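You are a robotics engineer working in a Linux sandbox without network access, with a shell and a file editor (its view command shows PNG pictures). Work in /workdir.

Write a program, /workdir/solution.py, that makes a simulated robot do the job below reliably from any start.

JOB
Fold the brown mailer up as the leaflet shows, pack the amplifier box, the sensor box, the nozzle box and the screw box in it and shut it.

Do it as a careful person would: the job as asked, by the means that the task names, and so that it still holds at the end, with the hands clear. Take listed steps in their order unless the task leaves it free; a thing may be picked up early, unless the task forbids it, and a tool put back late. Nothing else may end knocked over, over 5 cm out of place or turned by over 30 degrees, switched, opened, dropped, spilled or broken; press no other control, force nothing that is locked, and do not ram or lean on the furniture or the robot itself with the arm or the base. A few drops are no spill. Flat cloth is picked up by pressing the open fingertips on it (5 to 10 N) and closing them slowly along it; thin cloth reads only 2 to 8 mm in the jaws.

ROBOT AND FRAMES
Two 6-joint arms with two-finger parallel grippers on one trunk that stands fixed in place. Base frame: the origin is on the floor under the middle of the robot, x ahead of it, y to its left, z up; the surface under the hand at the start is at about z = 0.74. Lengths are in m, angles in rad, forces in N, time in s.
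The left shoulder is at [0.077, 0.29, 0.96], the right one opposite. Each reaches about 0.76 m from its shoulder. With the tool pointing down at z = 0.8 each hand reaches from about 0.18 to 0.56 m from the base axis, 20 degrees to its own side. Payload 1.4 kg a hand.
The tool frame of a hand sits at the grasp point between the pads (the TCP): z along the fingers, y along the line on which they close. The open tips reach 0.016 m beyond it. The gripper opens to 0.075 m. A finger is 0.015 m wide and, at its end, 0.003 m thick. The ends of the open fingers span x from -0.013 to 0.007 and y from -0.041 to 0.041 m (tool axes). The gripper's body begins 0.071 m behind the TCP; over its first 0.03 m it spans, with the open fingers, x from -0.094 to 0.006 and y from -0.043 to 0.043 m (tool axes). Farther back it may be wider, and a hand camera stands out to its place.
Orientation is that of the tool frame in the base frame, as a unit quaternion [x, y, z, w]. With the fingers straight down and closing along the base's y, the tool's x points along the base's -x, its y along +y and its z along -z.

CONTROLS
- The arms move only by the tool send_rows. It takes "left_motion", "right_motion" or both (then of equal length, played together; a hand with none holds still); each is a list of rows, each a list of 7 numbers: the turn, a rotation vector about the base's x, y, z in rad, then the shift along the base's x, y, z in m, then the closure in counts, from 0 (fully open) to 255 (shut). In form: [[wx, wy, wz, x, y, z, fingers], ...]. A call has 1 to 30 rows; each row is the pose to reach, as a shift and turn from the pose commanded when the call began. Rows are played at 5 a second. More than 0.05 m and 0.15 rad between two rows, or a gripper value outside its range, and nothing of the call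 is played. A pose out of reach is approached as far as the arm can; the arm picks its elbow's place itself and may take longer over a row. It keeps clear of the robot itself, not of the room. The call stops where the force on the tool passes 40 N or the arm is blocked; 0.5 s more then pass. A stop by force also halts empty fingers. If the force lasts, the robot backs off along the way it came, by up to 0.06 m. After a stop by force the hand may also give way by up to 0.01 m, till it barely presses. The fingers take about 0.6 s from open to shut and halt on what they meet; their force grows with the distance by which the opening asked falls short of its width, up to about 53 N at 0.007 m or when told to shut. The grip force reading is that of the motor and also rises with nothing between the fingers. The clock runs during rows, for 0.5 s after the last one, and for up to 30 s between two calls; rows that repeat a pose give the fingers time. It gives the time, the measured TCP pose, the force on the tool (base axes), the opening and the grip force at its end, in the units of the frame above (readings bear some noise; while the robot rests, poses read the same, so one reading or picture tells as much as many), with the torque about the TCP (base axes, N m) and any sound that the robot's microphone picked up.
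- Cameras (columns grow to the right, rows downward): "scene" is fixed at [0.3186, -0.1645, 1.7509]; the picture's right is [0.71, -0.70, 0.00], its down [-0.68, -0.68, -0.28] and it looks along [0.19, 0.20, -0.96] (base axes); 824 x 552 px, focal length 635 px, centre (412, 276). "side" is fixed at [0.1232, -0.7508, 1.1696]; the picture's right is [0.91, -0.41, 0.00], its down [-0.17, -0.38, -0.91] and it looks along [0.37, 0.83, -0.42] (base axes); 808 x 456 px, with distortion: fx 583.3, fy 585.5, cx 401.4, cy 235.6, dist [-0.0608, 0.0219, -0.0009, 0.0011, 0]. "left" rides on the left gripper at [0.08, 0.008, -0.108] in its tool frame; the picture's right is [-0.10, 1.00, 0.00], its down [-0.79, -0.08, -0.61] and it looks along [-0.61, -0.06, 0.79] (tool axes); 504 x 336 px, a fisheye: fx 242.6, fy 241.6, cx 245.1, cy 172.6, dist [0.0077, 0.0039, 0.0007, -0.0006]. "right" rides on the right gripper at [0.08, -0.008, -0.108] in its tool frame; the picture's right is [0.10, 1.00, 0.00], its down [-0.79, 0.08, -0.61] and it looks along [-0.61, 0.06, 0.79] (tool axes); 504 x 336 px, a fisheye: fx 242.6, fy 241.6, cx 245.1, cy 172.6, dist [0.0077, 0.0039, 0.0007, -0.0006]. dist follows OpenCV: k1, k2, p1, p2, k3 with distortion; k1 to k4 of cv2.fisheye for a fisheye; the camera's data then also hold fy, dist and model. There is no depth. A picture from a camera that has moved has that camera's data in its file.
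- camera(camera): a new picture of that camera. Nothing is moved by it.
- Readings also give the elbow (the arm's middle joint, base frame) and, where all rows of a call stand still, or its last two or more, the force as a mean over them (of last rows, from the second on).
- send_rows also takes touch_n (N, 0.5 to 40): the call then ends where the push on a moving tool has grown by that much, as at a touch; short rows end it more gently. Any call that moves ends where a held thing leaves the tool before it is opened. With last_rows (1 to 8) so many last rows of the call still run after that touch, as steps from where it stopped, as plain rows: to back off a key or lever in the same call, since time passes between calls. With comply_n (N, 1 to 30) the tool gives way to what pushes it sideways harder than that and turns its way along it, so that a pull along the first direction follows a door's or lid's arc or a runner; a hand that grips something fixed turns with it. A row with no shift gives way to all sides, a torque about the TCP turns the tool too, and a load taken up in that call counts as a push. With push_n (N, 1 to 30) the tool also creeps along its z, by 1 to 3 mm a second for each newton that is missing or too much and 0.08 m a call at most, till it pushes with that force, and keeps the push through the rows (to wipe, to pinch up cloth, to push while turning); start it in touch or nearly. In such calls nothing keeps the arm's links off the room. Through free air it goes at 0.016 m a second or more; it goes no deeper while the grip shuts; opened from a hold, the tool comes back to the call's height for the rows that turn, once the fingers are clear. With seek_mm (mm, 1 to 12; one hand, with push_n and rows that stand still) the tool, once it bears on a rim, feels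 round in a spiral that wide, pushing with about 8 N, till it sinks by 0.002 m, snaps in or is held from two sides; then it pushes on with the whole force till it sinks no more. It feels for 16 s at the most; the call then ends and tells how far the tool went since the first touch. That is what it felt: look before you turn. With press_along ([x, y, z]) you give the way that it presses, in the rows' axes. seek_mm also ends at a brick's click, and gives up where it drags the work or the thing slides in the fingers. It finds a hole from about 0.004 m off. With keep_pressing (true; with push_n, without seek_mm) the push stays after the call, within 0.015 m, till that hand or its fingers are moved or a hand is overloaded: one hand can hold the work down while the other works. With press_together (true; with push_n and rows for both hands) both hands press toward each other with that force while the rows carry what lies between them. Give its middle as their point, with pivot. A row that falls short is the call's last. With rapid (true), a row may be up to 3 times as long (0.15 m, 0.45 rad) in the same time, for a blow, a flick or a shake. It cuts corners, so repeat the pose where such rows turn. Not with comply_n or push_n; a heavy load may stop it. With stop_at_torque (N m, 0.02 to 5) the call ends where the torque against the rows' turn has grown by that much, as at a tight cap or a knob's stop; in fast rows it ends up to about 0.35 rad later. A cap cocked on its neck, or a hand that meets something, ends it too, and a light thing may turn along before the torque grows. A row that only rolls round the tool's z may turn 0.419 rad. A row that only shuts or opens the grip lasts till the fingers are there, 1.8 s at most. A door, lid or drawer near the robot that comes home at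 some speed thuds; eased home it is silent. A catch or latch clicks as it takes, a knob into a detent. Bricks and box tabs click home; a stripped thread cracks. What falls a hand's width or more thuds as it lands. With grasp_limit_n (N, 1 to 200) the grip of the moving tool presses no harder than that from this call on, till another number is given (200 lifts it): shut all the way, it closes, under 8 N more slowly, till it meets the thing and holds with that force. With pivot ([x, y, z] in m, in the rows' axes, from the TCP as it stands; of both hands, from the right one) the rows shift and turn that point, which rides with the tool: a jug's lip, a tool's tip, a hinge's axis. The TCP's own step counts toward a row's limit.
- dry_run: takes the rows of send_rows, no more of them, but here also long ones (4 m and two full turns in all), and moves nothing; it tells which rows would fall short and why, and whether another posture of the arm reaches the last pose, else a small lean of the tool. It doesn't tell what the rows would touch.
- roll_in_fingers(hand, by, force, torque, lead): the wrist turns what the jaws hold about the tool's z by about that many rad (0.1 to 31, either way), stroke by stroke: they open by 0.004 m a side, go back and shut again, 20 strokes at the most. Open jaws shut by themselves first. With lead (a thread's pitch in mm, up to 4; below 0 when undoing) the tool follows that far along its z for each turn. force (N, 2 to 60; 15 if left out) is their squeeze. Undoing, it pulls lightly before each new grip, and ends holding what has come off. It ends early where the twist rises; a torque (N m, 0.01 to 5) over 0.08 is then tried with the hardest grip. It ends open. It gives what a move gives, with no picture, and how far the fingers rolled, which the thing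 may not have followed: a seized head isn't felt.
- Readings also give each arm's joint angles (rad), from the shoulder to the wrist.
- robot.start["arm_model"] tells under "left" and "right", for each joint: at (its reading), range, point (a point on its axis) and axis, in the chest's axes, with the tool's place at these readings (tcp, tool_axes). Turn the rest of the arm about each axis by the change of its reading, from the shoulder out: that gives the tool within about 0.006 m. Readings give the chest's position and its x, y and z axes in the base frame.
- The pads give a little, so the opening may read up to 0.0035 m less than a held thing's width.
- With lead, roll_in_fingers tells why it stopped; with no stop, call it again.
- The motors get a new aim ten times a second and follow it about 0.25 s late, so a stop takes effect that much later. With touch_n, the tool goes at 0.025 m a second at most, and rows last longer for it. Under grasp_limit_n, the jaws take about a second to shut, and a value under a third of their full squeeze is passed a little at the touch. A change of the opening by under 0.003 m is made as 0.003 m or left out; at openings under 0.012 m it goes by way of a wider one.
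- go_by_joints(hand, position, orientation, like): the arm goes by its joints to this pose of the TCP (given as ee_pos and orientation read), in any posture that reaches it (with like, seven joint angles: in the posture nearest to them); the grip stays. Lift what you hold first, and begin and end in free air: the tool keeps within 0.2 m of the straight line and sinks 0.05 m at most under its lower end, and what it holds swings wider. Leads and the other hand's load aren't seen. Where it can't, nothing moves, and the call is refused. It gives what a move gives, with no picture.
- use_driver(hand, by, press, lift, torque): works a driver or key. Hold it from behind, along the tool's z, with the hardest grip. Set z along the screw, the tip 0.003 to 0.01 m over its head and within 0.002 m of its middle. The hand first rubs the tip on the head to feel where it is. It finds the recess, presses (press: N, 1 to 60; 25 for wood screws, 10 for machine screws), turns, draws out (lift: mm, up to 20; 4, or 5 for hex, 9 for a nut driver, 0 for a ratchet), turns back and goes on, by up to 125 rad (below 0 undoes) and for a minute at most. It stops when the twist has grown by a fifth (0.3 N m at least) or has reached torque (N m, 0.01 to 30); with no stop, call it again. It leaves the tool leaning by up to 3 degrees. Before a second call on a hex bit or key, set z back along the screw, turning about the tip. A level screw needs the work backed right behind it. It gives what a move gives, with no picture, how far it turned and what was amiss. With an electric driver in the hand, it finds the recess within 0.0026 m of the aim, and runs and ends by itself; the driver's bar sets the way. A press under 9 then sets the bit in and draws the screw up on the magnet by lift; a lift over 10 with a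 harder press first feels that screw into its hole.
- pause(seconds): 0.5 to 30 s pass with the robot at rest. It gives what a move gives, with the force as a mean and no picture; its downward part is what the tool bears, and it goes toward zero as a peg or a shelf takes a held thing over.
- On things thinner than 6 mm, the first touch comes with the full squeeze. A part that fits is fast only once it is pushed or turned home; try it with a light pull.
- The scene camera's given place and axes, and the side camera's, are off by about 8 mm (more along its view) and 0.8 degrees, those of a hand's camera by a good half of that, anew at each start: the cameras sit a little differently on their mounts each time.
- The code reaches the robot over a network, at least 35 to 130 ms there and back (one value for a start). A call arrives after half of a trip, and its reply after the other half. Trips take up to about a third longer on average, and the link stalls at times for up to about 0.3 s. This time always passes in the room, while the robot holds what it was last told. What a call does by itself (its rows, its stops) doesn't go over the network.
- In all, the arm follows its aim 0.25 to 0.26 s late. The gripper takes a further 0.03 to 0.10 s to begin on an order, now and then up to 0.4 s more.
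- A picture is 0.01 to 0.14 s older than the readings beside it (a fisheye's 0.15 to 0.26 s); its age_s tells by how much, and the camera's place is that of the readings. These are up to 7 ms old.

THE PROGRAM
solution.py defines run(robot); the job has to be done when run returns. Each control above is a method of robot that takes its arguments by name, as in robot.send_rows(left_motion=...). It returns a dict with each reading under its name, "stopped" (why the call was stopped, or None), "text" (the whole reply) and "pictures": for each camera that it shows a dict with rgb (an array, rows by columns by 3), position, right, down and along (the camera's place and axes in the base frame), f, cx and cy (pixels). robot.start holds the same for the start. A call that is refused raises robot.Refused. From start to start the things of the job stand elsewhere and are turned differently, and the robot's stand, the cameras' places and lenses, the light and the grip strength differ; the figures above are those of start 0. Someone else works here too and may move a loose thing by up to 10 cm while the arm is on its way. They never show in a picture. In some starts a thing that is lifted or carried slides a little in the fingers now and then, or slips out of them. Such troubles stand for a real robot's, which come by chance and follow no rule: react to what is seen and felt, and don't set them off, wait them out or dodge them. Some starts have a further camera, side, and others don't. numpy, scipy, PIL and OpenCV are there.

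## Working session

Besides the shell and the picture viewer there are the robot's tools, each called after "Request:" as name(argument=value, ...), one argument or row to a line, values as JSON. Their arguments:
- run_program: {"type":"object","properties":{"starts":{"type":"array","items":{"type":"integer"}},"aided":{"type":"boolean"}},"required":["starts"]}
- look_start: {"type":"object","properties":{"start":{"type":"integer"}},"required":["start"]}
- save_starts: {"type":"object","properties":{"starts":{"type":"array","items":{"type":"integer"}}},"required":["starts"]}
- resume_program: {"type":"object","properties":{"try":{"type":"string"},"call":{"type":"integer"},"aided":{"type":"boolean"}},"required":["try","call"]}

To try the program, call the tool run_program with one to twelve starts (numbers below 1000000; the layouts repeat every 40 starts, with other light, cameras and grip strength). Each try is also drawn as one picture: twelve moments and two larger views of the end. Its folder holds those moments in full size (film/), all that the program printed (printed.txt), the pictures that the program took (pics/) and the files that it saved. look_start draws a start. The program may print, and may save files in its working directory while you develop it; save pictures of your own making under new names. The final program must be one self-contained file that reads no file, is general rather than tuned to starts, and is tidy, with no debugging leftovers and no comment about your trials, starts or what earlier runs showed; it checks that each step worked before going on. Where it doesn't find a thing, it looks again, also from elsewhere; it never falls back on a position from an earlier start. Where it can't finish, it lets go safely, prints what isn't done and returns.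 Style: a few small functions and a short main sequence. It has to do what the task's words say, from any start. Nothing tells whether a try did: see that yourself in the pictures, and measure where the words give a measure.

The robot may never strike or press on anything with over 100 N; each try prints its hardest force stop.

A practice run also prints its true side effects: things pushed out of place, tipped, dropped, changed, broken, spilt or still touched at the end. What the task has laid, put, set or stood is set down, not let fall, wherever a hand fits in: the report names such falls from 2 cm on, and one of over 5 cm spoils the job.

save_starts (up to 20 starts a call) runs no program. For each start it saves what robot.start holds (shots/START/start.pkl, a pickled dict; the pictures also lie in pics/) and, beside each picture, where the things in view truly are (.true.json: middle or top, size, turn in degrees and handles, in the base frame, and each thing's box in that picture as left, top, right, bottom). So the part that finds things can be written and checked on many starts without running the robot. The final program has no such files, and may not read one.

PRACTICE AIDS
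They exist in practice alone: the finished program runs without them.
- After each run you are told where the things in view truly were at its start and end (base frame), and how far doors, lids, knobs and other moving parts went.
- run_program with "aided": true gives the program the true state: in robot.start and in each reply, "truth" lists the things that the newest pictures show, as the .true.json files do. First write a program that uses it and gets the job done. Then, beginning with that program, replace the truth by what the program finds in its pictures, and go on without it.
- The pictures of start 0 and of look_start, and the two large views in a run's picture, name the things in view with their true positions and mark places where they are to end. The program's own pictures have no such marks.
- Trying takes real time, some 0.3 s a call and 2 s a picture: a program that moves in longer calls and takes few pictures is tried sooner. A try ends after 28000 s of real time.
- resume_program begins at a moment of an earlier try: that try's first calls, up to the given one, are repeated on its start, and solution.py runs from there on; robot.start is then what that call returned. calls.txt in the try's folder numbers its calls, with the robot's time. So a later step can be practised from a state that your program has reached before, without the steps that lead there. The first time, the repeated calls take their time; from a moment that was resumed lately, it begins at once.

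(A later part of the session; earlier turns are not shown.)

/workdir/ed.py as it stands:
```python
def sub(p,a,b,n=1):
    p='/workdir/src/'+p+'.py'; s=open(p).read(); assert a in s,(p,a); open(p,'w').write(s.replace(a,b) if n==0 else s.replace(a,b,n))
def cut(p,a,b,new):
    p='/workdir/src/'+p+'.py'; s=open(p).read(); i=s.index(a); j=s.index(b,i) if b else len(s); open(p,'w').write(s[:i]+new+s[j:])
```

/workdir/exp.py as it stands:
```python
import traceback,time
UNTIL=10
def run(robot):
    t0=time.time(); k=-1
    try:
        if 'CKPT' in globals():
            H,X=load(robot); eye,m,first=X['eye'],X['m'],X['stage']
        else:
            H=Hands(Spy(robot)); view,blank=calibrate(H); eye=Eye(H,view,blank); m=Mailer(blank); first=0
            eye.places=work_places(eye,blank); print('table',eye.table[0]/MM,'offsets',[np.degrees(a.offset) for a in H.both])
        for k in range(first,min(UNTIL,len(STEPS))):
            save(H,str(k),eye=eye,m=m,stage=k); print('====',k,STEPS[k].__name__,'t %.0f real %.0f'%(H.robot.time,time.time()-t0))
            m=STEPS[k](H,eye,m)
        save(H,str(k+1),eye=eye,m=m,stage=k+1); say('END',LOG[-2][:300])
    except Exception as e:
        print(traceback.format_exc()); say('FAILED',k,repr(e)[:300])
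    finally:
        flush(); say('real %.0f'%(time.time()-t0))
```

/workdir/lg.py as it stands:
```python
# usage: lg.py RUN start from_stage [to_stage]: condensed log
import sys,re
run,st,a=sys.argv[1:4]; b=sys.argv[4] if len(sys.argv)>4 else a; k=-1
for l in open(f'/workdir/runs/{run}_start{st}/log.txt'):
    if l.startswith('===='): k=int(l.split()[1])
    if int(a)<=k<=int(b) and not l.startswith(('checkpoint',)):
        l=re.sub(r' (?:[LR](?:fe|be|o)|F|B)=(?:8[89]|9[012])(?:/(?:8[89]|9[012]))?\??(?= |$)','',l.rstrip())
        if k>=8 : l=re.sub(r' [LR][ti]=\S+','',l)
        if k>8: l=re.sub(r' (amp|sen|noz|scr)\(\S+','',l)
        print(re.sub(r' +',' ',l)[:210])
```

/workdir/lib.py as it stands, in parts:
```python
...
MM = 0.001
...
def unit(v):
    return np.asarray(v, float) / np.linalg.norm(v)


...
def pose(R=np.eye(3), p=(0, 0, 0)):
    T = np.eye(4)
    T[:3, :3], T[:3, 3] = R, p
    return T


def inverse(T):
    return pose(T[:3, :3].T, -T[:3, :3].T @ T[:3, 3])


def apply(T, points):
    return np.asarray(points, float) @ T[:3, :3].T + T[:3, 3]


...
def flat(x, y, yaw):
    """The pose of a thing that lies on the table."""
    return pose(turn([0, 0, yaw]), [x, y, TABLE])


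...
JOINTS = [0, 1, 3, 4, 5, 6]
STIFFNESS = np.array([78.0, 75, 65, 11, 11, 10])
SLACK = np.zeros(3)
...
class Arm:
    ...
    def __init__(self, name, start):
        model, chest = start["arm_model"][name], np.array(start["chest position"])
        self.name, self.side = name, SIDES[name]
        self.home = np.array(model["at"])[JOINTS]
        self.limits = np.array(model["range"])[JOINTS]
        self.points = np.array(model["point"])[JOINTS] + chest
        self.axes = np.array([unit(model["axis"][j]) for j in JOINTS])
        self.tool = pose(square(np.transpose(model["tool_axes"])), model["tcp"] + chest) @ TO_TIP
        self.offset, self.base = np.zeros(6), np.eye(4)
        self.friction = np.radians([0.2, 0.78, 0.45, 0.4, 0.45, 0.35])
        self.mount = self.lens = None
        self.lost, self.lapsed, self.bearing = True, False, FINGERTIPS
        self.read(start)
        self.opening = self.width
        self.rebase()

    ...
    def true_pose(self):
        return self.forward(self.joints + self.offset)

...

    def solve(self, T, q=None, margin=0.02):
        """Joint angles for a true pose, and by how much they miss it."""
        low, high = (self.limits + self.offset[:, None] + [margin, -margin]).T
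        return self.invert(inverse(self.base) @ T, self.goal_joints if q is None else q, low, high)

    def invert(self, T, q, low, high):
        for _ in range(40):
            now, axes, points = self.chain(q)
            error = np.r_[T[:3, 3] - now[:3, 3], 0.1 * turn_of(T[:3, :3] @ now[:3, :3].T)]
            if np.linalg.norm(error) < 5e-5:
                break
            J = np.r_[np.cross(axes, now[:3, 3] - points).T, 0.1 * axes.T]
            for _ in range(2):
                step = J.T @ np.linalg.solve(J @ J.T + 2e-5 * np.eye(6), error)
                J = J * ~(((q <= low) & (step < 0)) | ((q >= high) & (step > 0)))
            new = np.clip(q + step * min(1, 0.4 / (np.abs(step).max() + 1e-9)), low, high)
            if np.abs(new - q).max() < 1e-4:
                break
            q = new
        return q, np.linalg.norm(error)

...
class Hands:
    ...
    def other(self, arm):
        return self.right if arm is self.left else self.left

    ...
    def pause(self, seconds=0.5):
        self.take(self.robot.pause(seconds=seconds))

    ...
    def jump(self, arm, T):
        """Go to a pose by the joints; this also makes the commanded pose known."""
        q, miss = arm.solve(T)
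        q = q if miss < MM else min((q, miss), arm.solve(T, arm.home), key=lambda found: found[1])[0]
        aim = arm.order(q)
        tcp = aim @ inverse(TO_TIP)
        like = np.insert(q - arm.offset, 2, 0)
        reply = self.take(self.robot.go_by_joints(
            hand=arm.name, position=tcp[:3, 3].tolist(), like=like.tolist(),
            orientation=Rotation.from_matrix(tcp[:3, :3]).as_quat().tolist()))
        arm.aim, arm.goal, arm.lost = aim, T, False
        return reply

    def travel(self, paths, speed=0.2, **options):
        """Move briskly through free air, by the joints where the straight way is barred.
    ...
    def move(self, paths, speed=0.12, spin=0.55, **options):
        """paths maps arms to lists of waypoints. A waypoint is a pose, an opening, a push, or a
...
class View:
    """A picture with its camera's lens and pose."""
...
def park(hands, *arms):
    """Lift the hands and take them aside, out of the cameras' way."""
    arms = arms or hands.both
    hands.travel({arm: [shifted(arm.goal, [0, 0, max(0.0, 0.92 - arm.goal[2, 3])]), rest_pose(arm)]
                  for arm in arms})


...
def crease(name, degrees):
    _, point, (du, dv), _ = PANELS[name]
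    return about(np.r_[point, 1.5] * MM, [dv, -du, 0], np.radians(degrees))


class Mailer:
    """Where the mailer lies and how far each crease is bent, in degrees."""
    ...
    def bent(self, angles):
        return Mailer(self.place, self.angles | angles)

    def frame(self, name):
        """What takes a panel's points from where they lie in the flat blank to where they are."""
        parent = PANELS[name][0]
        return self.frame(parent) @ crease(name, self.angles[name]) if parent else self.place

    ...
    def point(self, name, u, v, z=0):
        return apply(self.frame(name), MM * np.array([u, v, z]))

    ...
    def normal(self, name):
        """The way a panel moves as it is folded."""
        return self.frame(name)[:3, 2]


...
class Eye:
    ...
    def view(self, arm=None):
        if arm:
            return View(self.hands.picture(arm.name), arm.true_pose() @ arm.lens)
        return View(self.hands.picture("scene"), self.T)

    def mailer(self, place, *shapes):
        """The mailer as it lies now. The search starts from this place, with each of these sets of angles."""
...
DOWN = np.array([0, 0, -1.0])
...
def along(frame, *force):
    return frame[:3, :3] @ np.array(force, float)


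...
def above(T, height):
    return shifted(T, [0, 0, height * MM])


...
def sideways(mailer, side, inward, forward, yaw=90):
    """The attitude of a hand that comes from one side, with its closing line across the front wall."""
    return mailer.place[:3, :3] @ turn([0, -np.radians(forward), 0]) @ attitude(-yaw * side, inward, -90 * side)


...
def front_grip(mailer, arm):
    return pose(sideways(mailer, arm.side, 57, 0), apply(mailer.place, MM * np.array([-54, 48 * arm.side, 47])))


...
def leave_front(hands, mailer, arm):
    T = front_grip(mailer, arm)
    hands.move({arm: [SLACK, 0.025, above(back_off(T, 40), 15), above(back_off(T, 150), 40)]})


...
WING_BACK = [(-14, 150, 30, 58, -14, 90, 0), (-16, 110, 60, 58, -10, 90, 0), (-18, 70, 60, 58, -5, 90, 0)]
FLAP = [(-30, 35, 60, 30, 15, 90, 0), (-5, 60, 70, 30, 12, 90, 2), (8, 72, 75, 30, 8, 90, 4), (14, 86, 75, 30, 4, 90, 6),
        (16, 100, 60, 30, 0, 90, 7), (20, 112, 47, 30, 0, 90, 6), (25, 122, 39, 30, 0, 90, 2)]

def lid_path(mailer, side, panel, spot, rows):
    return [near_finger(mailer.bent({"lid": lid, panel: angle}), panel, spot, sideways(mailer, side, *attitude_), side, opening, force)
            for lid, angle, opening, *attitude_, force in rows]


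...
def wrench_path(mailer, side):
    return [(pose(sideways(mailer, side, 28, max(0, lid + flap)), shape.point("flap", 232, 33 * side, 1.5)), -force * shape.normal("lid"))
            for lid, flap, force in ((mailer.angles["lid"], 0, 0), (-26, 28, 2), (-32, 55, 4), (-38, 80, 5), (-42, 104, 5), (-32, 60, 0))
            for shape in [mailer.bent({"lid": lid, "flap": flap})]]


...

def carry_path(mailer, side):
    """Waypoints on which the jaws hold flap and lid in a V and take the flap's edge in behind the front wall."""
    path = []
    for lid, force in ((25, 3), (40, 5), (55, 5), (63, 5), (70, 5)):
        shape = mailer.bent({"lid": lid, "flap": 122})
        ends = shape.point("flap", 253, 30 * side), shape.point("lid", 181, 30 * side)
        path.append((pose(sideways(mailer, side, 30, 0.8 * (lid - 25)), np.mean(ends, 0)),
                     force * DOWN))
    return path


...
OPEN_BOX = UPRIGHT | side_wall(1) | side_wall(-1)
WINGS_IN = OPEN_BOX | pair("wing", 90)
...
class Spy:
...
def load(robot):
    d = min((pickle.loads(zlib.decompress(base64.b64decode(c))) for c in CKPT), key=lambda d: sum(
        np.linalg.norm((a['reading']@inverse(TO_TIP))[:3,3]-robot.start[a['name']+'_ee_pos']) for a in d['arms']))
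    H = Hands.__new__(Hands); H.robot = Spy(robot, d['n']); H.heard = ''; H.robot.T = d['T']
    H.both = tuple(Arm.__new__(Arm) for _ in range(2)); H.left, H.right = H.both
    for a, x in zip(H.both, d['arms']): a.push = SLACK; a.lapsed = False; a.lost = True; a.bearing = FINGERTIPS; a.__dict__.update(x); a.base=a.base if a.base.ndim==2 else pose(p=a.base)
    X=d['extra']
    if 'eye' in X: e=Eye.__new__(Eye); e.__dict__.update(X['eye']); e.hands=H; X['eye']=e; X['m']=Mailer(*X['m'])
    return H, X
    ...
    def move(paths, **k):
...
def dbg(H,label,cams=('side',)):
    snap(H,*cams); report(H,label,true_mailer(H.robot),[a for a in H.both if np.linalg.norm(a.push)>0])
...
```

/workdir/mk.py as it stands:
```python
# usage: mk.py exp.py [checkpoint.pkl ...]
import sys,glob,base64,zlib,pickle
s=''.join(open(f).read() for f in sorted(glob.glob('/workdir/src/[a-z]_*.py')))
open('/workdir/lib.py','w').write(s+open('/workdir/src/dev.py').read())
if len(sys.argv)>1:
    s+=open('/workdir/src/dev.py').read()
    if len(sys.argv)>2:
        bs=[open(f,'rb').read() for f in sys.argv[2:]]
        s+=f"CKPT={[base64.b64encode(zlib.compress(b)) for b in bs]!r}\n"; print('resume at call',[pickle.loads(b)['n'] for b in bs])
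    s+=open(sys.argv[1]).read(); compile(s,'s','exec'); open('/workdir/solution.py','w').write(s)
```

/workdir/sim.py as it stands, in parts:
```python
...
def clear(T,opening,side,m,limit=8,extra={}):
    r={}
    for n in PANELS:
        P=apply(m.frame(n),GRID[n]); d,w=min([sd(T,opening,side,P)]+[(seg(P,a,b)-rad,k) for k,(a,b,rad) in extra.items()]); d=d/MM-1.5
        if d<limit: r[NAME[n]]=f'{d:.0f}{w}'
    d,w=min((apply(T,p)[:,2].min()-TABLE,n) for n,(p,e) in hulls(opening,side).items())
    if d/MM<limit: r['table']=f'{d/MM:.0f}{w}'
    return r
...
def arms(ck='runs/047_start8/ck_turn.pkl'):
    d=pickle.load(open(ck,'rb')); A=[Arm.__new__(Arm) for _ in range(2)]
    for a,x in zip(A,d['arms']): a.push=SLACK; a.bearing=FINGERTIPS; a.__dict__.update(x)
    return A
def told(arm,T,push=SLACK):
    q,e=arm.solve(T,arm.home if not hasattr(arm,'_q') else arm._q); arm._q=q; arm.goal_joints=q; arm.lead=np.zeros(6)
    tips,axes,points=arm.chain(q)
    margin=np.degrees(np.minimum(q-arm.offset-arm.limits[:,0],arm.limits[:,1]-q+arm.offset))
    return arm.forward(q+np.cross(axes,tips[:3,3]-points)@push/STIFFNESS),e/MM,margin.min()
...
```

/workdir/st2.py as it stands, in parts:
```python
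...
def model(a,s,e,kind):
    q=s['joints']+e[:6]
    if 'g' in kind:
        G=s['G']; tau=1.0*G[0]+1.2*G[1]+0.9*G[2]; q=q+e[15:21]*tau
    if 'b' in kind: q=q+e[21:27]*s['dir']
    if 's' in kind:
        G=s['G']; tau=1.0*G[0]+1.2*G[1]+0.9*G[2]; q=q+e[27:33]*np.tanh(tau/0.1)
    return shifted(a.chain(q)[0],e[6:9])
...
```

```bash
cd /workdir; cat > /tmp/e.py <<'EOF'
from ed import *
sub('b_arm','''        self.limits = np.array(model["range"])[JOINTS]
''','''        self.limits = np.array(model["range"])[JOINTS]
        self.limits[ELBOW, 0] = LEAST_BEND
''')
sub('b_arm','STIFFNESS = np','ELBOW, LEAST_BEND = 2, 0.38\nSTIFFNESS = np')
cut('b_arm','    def solve(self','    def invert(','''    def solve(self, T, *seeds):
        """Joint angles for a true pose, and by how much they miss it."""
        low, high = (self.limits + self.offset[:, None] + [0.02, -0.02]).T
        best = None, np.inf
        for q in seeds or (self.goal_joints, self.home):
            if best[1] > MM:
                found = self.invert(inverse(self.base) @ T, q, low, high)
                best = found if found[1] < 0.8 * best[1] else best
        return best

''')
sub('b_arm','''        q, miss = arm.solve(T)
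        q = q if miss < MM else min((q, miss), arm.solve(T, arm.home), key=lambda found: found[1])[0]
''','''        q, _ = arm.solve(T)
''')
sub('f_look','''        if arm:
            return View(''','''        if arm:
            self.hands.pause()
            return View(''')
sub('dev',"a.base=a.base if","a.limits[ELBOW,0]=LEAST_BEND; a.base=a.base if")
cut('j_close','FLAP = [','def lid_path(','''FLAP = [(-30, 35, 60, 30, 15, 90, 0), (-5, 60, 70, 30, 12, 90, 2), (8, 72, 75, 30, 6, 90, 4), (15, 86, 75, 30, 0, 90, 6),
        (20, 98, 62, 30, -6, 90, 7)]


''')
cut('j_close','def carry_path(',None,'''def v_grip(mailer, side, lid, flap, reach, forward):
    """The pose and opening with which the fingertips hold lid and flap in a V, so far from their crease."""
    shape = mailer.bent({"lid": lid, "flap": flap})
    ends = shape.point("flap", 217 + reach, 30 * side), shape.point("lid", 217 - reach, 30 * side)
    return pose(sideways(mailer, side, 30, forward), np.mean(ends, 0) + [0, 0, 0.002]), np.linalg.norm(ends[0] - ends[1])


def felt_v(mailer, arm):
    """The lid's and the flap's angle and the fingers' reach, as the fingertips' places tell them."""
    tips = apply(arm.true_pose(), [(0.004, end * arm.side * arm.width / 2, 0) for end in (1, -1)])
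    angles, reach = {}, {}
    for tip, (panel, hinge) in zip(tips, (("lid", 112), ("flap", 217))):
        u, _, z = apply(inverse(mailer.bent({"lid": 0, "flap": 0} | angles).frame(panel)), tip) / MM - [hinge, 0, 1.5]
        reach[panel] = np.hypot(u, z)
        angles[panel] = np.degrees(np.arctan2(z, u) + 1.5 / reach[panel])
    print('   felt', angles, reach)
    return angles["lid"], angles["flap"], (105 - reach["lid"] + reach["flap"]) / 2


def onto_hinge(mailer, T, force):
    return force * unit(mailer.point("lid", 112, 0) - T[:3, 3] + along(mailer.place, 0, apply(inverse(mailer.place), T[:3, 3])[1], 0))


def form_v(hands, mailer, arm):
    side = arm.side
    path = lid_path(mailer, side, "flap", (254, 30 * side), FLAP)
    hands.travel({arm: [(above(path[0][0], 45), 0.06)]})
    hands.move({arm: path}, speed=0.08)
    dbg(hands, 'pulled')
    T, opening = v_grip(mailer, side, 27, 106, 36, -8)
    hands.move({arm: [(T, opening, onto_hinge(mailer, T, 7) + 2 * DOWN), T]}, speed=0.05)
    dbg(hands, 'V0')
    lid, flap, reach = felt_v(mailer, arm)
    for _ in range(3):
        if flap < 117:
            T, opening = v_grip(mailer, side, lid, 123, reach, lid - 30)
            hands.move({arm: [(T, min(opening, arm.width - 0.003), onto_hinge(mailer, T, 7) + DOWN), T]}, speed=0.05)
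            dbg(hands, 'V')
            lid, flap, reach = felt_v(mailer, arm)
    return lid, flap, reach


def shut_lid(hands, mailer, arm):
    side = arm.side
    lid, flap, reach = form_v(hands, mailer, arm)
    grip = lambda angle: v_grip(mailer, side, angle, flap, reach, 0.8 * (angle - 30))[0]
    hands.move({arm: [(grip(lid), 3 * DOWN)]}, speed=0.05)
    leave_front(hands, mailer, hands.other(arm))
    dbg(hands, 'alone'); felt_v(mailer, arm)
    hands.move({arm: [(grip(angle), 4 * DOWN) for angle in np.linspace(lid, 54, 4)[1:]]}, speed=0.06)
    dbg(hands, 'over'); felt_v(mailer, arm)
    hands.move({arm: [grip(62), grip(69)]}, speed=0.05)
    dbg(hands, 'in'); felt_v(mailer, arm)
    hands.move({arm: press_lid_path(mailer, side)}, speed=0.05)
    dbg(hands, 'shut')
    hands.pause(20)
    hands.move({arm: [SLACK, above(arm.goal, 10)]}, speed=0.03)
    park(hands)
    dbg(hands, 'end')
    hands.pause(30)
    dbg(hands, 'later')


def press_lid_path(mailer, side):
    path = []
    for lid, opening, forward, force in ((71, 43, 22, 4), (73, 56, 4, 5), (82, 58, -3, 6), (90, 58, 0, 8), (90, 58, 0, 14)):
        shape, R = mailer.bent({"lid": lid}), sideways(mailer, side, 25, forward)
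        path.append((pose(R, shape.point("lid", 181, 30 * side) - R[:, 1] * side * opening * MM / 2), opening * MM, force * shape.normal("lid")))
    return path
''')
EOF
python3 /tmp/e.py; python3 mk.py; cat > t8.py <<'EOF'
from sim import *
print=say
L,R=arms('runs/091_start3/ck_10.pkl')
for a in (L,R): a.limits[ELBOW,0]=LEAST_BEND
m=Mailer(flat(.42,0,0),OPEN_BOX|WINGS_IN)
T=front_grip(m,R)
for lid in (15,20,25,30,35,40,45):
    print(lid,[ (flap,clear(T,.003,-1,m.bent({'lid':lid,'flap':flap}),12).get('flap','')) for flap in (80,90,100,110,122)])
for x in (.39,.42,.45):
    m=Mailer(flat(x,0,0),WINGS_IN|{'lid':-24})
    items=wrench_path(m,1)+lid_path(m,1,'flap',(254,30),FLAP)+[(v_grip(m,1,l,f,36,fw)[0],7*DOWN) for l,f,fw in((27,106,-8),(30,123,0),(54,123,19),(69,123,31))]+press_lid_path(m,1)
    print(x,[ '%.0f/%.0f'%told(L,w[0],w[-1])[1:] for w in items])
T,o=v_grip(m,1,27,106,36,-8); print(o, apply(inverse(m.place),apply(T,[(0,o/2,0),(0,-o/2,0)]))/MM, onto_hinge(m,T,7))
class A: side=1; width=o; true_pose=lambda: T
import lib; lib.print=say; lib.felt_v(m,A)
EOF
python3 t8.py
```

```text
15 [(80, '1body'), (90, '4body'), (100, '6body'), (110, '9body'), (122, '')]
20 [(80, '-4f-3'), (90, '-0f-3'), (100, '4f-4'), (110, '9body'), (122, '11body')]
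25 [(80, '-6f-3'), (90, '-5f-3'), (100, '0f-2'), (110, '6f-2'), (122, '10body')]
30 [(80, '-7f-3'), (90, '-7f-3'), (100, '-3f-2'), (110, '3f-3'), (122, '8body')]
35 [(80, '-7f-3'), (90, '-7f-3'), (100, '-5f-2'), (110, '1f-2'), (122, '6body')]
40 [(80, '-7f-3'), (90, '-7f-3'), (100, '-7f-1'), (110, '-1f-1'), (122, '7f-4')]
45 [(80, '-7f-3'), (90, '-6f-3'), (100, '-6f-1'), (110, '-2f-1'), (122, '4f-2')]
0.39 ['0/23', '0/28', '0/55', '0/51', '0/43', '0/55', '0/40', '0/45', '0/44', '0/42', '0/39', '0/40', '0/52', '0/49', '0/36', '0/46', '0/61', '0/59', '0/62', '0/62']
0.42 ['0/7', '0/19', '0/53', '0/49', '0/42', '0/53', '0/30', '0/41', '0/40', '0/37', '0/34', '0/36', '0/48', '0/55', '0/42', '0/52', '0/62', '0/55', '0/61', '0/61']
0.45 ['8/1', '4/1', '0/52', '0/48', '0/40', '0/51', '0/6', '0/36', '0/35', '0/32', '0/28', '0/30', '0/44', '0/60', '0/47', '0/58', '0/59', '0/51', '0/57', '0/57']
0.045726588197089274 [[ 24.1  30.  124.4]
 [-21.1  30.  130.8]] [ 4.3  0.  -5.5]
   felt {'lid': np.float64(26.811165861458687), 'flap': np.float64(106.48329241896921)} {'lid': np.float64(69.8107727826298), 'flap': np.float64(37.17469388831109)}
```

```bash
cd /workdir; cat > /tmp/e.py <<'EOF'
from ed import *
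cut('j_close','FLAP = [','def lid_path(','''FLAP = [(-30, 35, 60, 30, 15, 90, 0), (-5, 60, 70, 30, 12, 90, 2), (6, 74, 75, 30, 4, 90, 4.5), (10, 88, 72, 30, -5, 90, 6)]


''')
cut('j_close','    shape = mailer.bent({"lid": lid, "flap": flap})\n    ends','def felt_v(','''    shape, R = mailer.bent({"lid": lid, "flap": flap}), sideways(mailer, side, 30, forward)
    tip, across = shape.point("flap", 217 + reach, 30 * side), side * R[:, 1]
    opening = (shape.point("lid", 181, 0) - tip) @ shape.normal("lid") / (across @ shape.normal("lid"))
    return pose(R, tip + across * opening / 2 - 0.004 * R[:, 0]), opening


''')
sub('j_close','(105 - reach["lid"] + reach["flap"]) / 2','reach["flap"]')
sub('j_close','v_grip(mailer, side, 27, 106, 36, -8)','v_grip(mailer, side, 17, 106, 36, -12)')
sub('j_close','123, reach, lid - 30)','123, reach, lid - 29)')
sub('j_close','0.8 * (angle - 30))[0]','0.8 * (angle - 29))[0]')
EOF
python3 /tmp/e.py; sed -i 's/^UNTIL=.*/UNTIL=99/' exp.py; python3 mk.py exp.py runs/091_start3/ck_10.pkl runs/091_start6/ck_10.pkl; sed -i 's/(27,106,-8),(30,123,0)/(17,106,-12),(20,123,-9)/; s/27,106,36,-8/17,106,36,-12/; /^for lid/,+1d' t8.py; python3 t8.py
```

```text
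resume at call [344, 364]
0.39 ['0/23', '0/28', '0/55', '0/51', '0/43', '0/55', '0/40', '0/45', '0/41', '0/33', '0/31', '0/37', '0/50', '0/37', '0/46', '0/61', '0/59', '0/62', '0/62']
0.42 ['0/7', '0/19', '0/53', '0/49', '0/42', '0/53', '0/30', '0/41', '0/37', '0/28', '0/25', '0/31', '0/56', '0/43', '0/52', '0/62', '0/55', '0/61', '0/61']
0.45 ['8/1', '4/1', '0/52', '0/48', '0/40', '0/51', '0/6', '0/36', '0/31', '0/21', '0/17', '0/25', '0/60', '0/48', '0/58', '0/59', '0/51', '0/57', '0/57']
0.04175400667216462 [[ 33.5  26.5 134.8]
 [ -7.3  26.5 143.5]] [ 3.3  0.  -6.2]
   felt {'lid': np.float64(16.999927405849135), 'flap': np.float64(105.99932472059942)} {'lid': np.float64(76.29095122011226), 'flap': np.float64(36.031365746249676)}
```

Request:
resume_program(
  try="091_start3",
  call=344,
  aided=true,
)

```text
refused: call: 1 to 343 in that try
```

```bash
cd /workdir; python3 lg.py 092 3 10 | grep -v 'right tip'
```

```text
Traceback (most recent call last):
  File "/workdir/lg.py", line 4, in <module>
    for l in open(f'/workdir/runs/{run}_start{st}/log.txt'):
             ~~~~^^^^^^^^^^^^^^^^^^^^^^^^^^^^^^^^^^^^^^^^^^
FileNotFoundError: [Errno 2] No such file or directory: '/workdir/runs/092_start3/log.txt'
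```

```bash
cd /workdir && ls && wc -l src/*.py
```

```text
cal.py
cal0.py
e1.py
ed.py
exp.py
geo.py
lg.py
lib.py
log8.pkl
mk.py
mont.py
pics
planviews.py
refit.py
runs
shots
side.py
sim.py
solution.py
src
st1.py
st2.py
st3.py
start0
study.pkl
t.py
t2.py
t3.py
t4.py
t5.py
t6.py
t7.py
t8.py
t9.py
tables.pkl
v
  101 src/a_math.py
  234 src/b_arm.py
  137 src/c_vision.py
  154 src/d_calib.py
  107 src/dev.py
   65 src/e_model.py
  192 src/f_look.py
  214 src/g_fold.py
  120 src/h_sides.py
  166 src/i_pack.py
  153 src/j_close.py
  164 src/k_main.py
 1807 total
```

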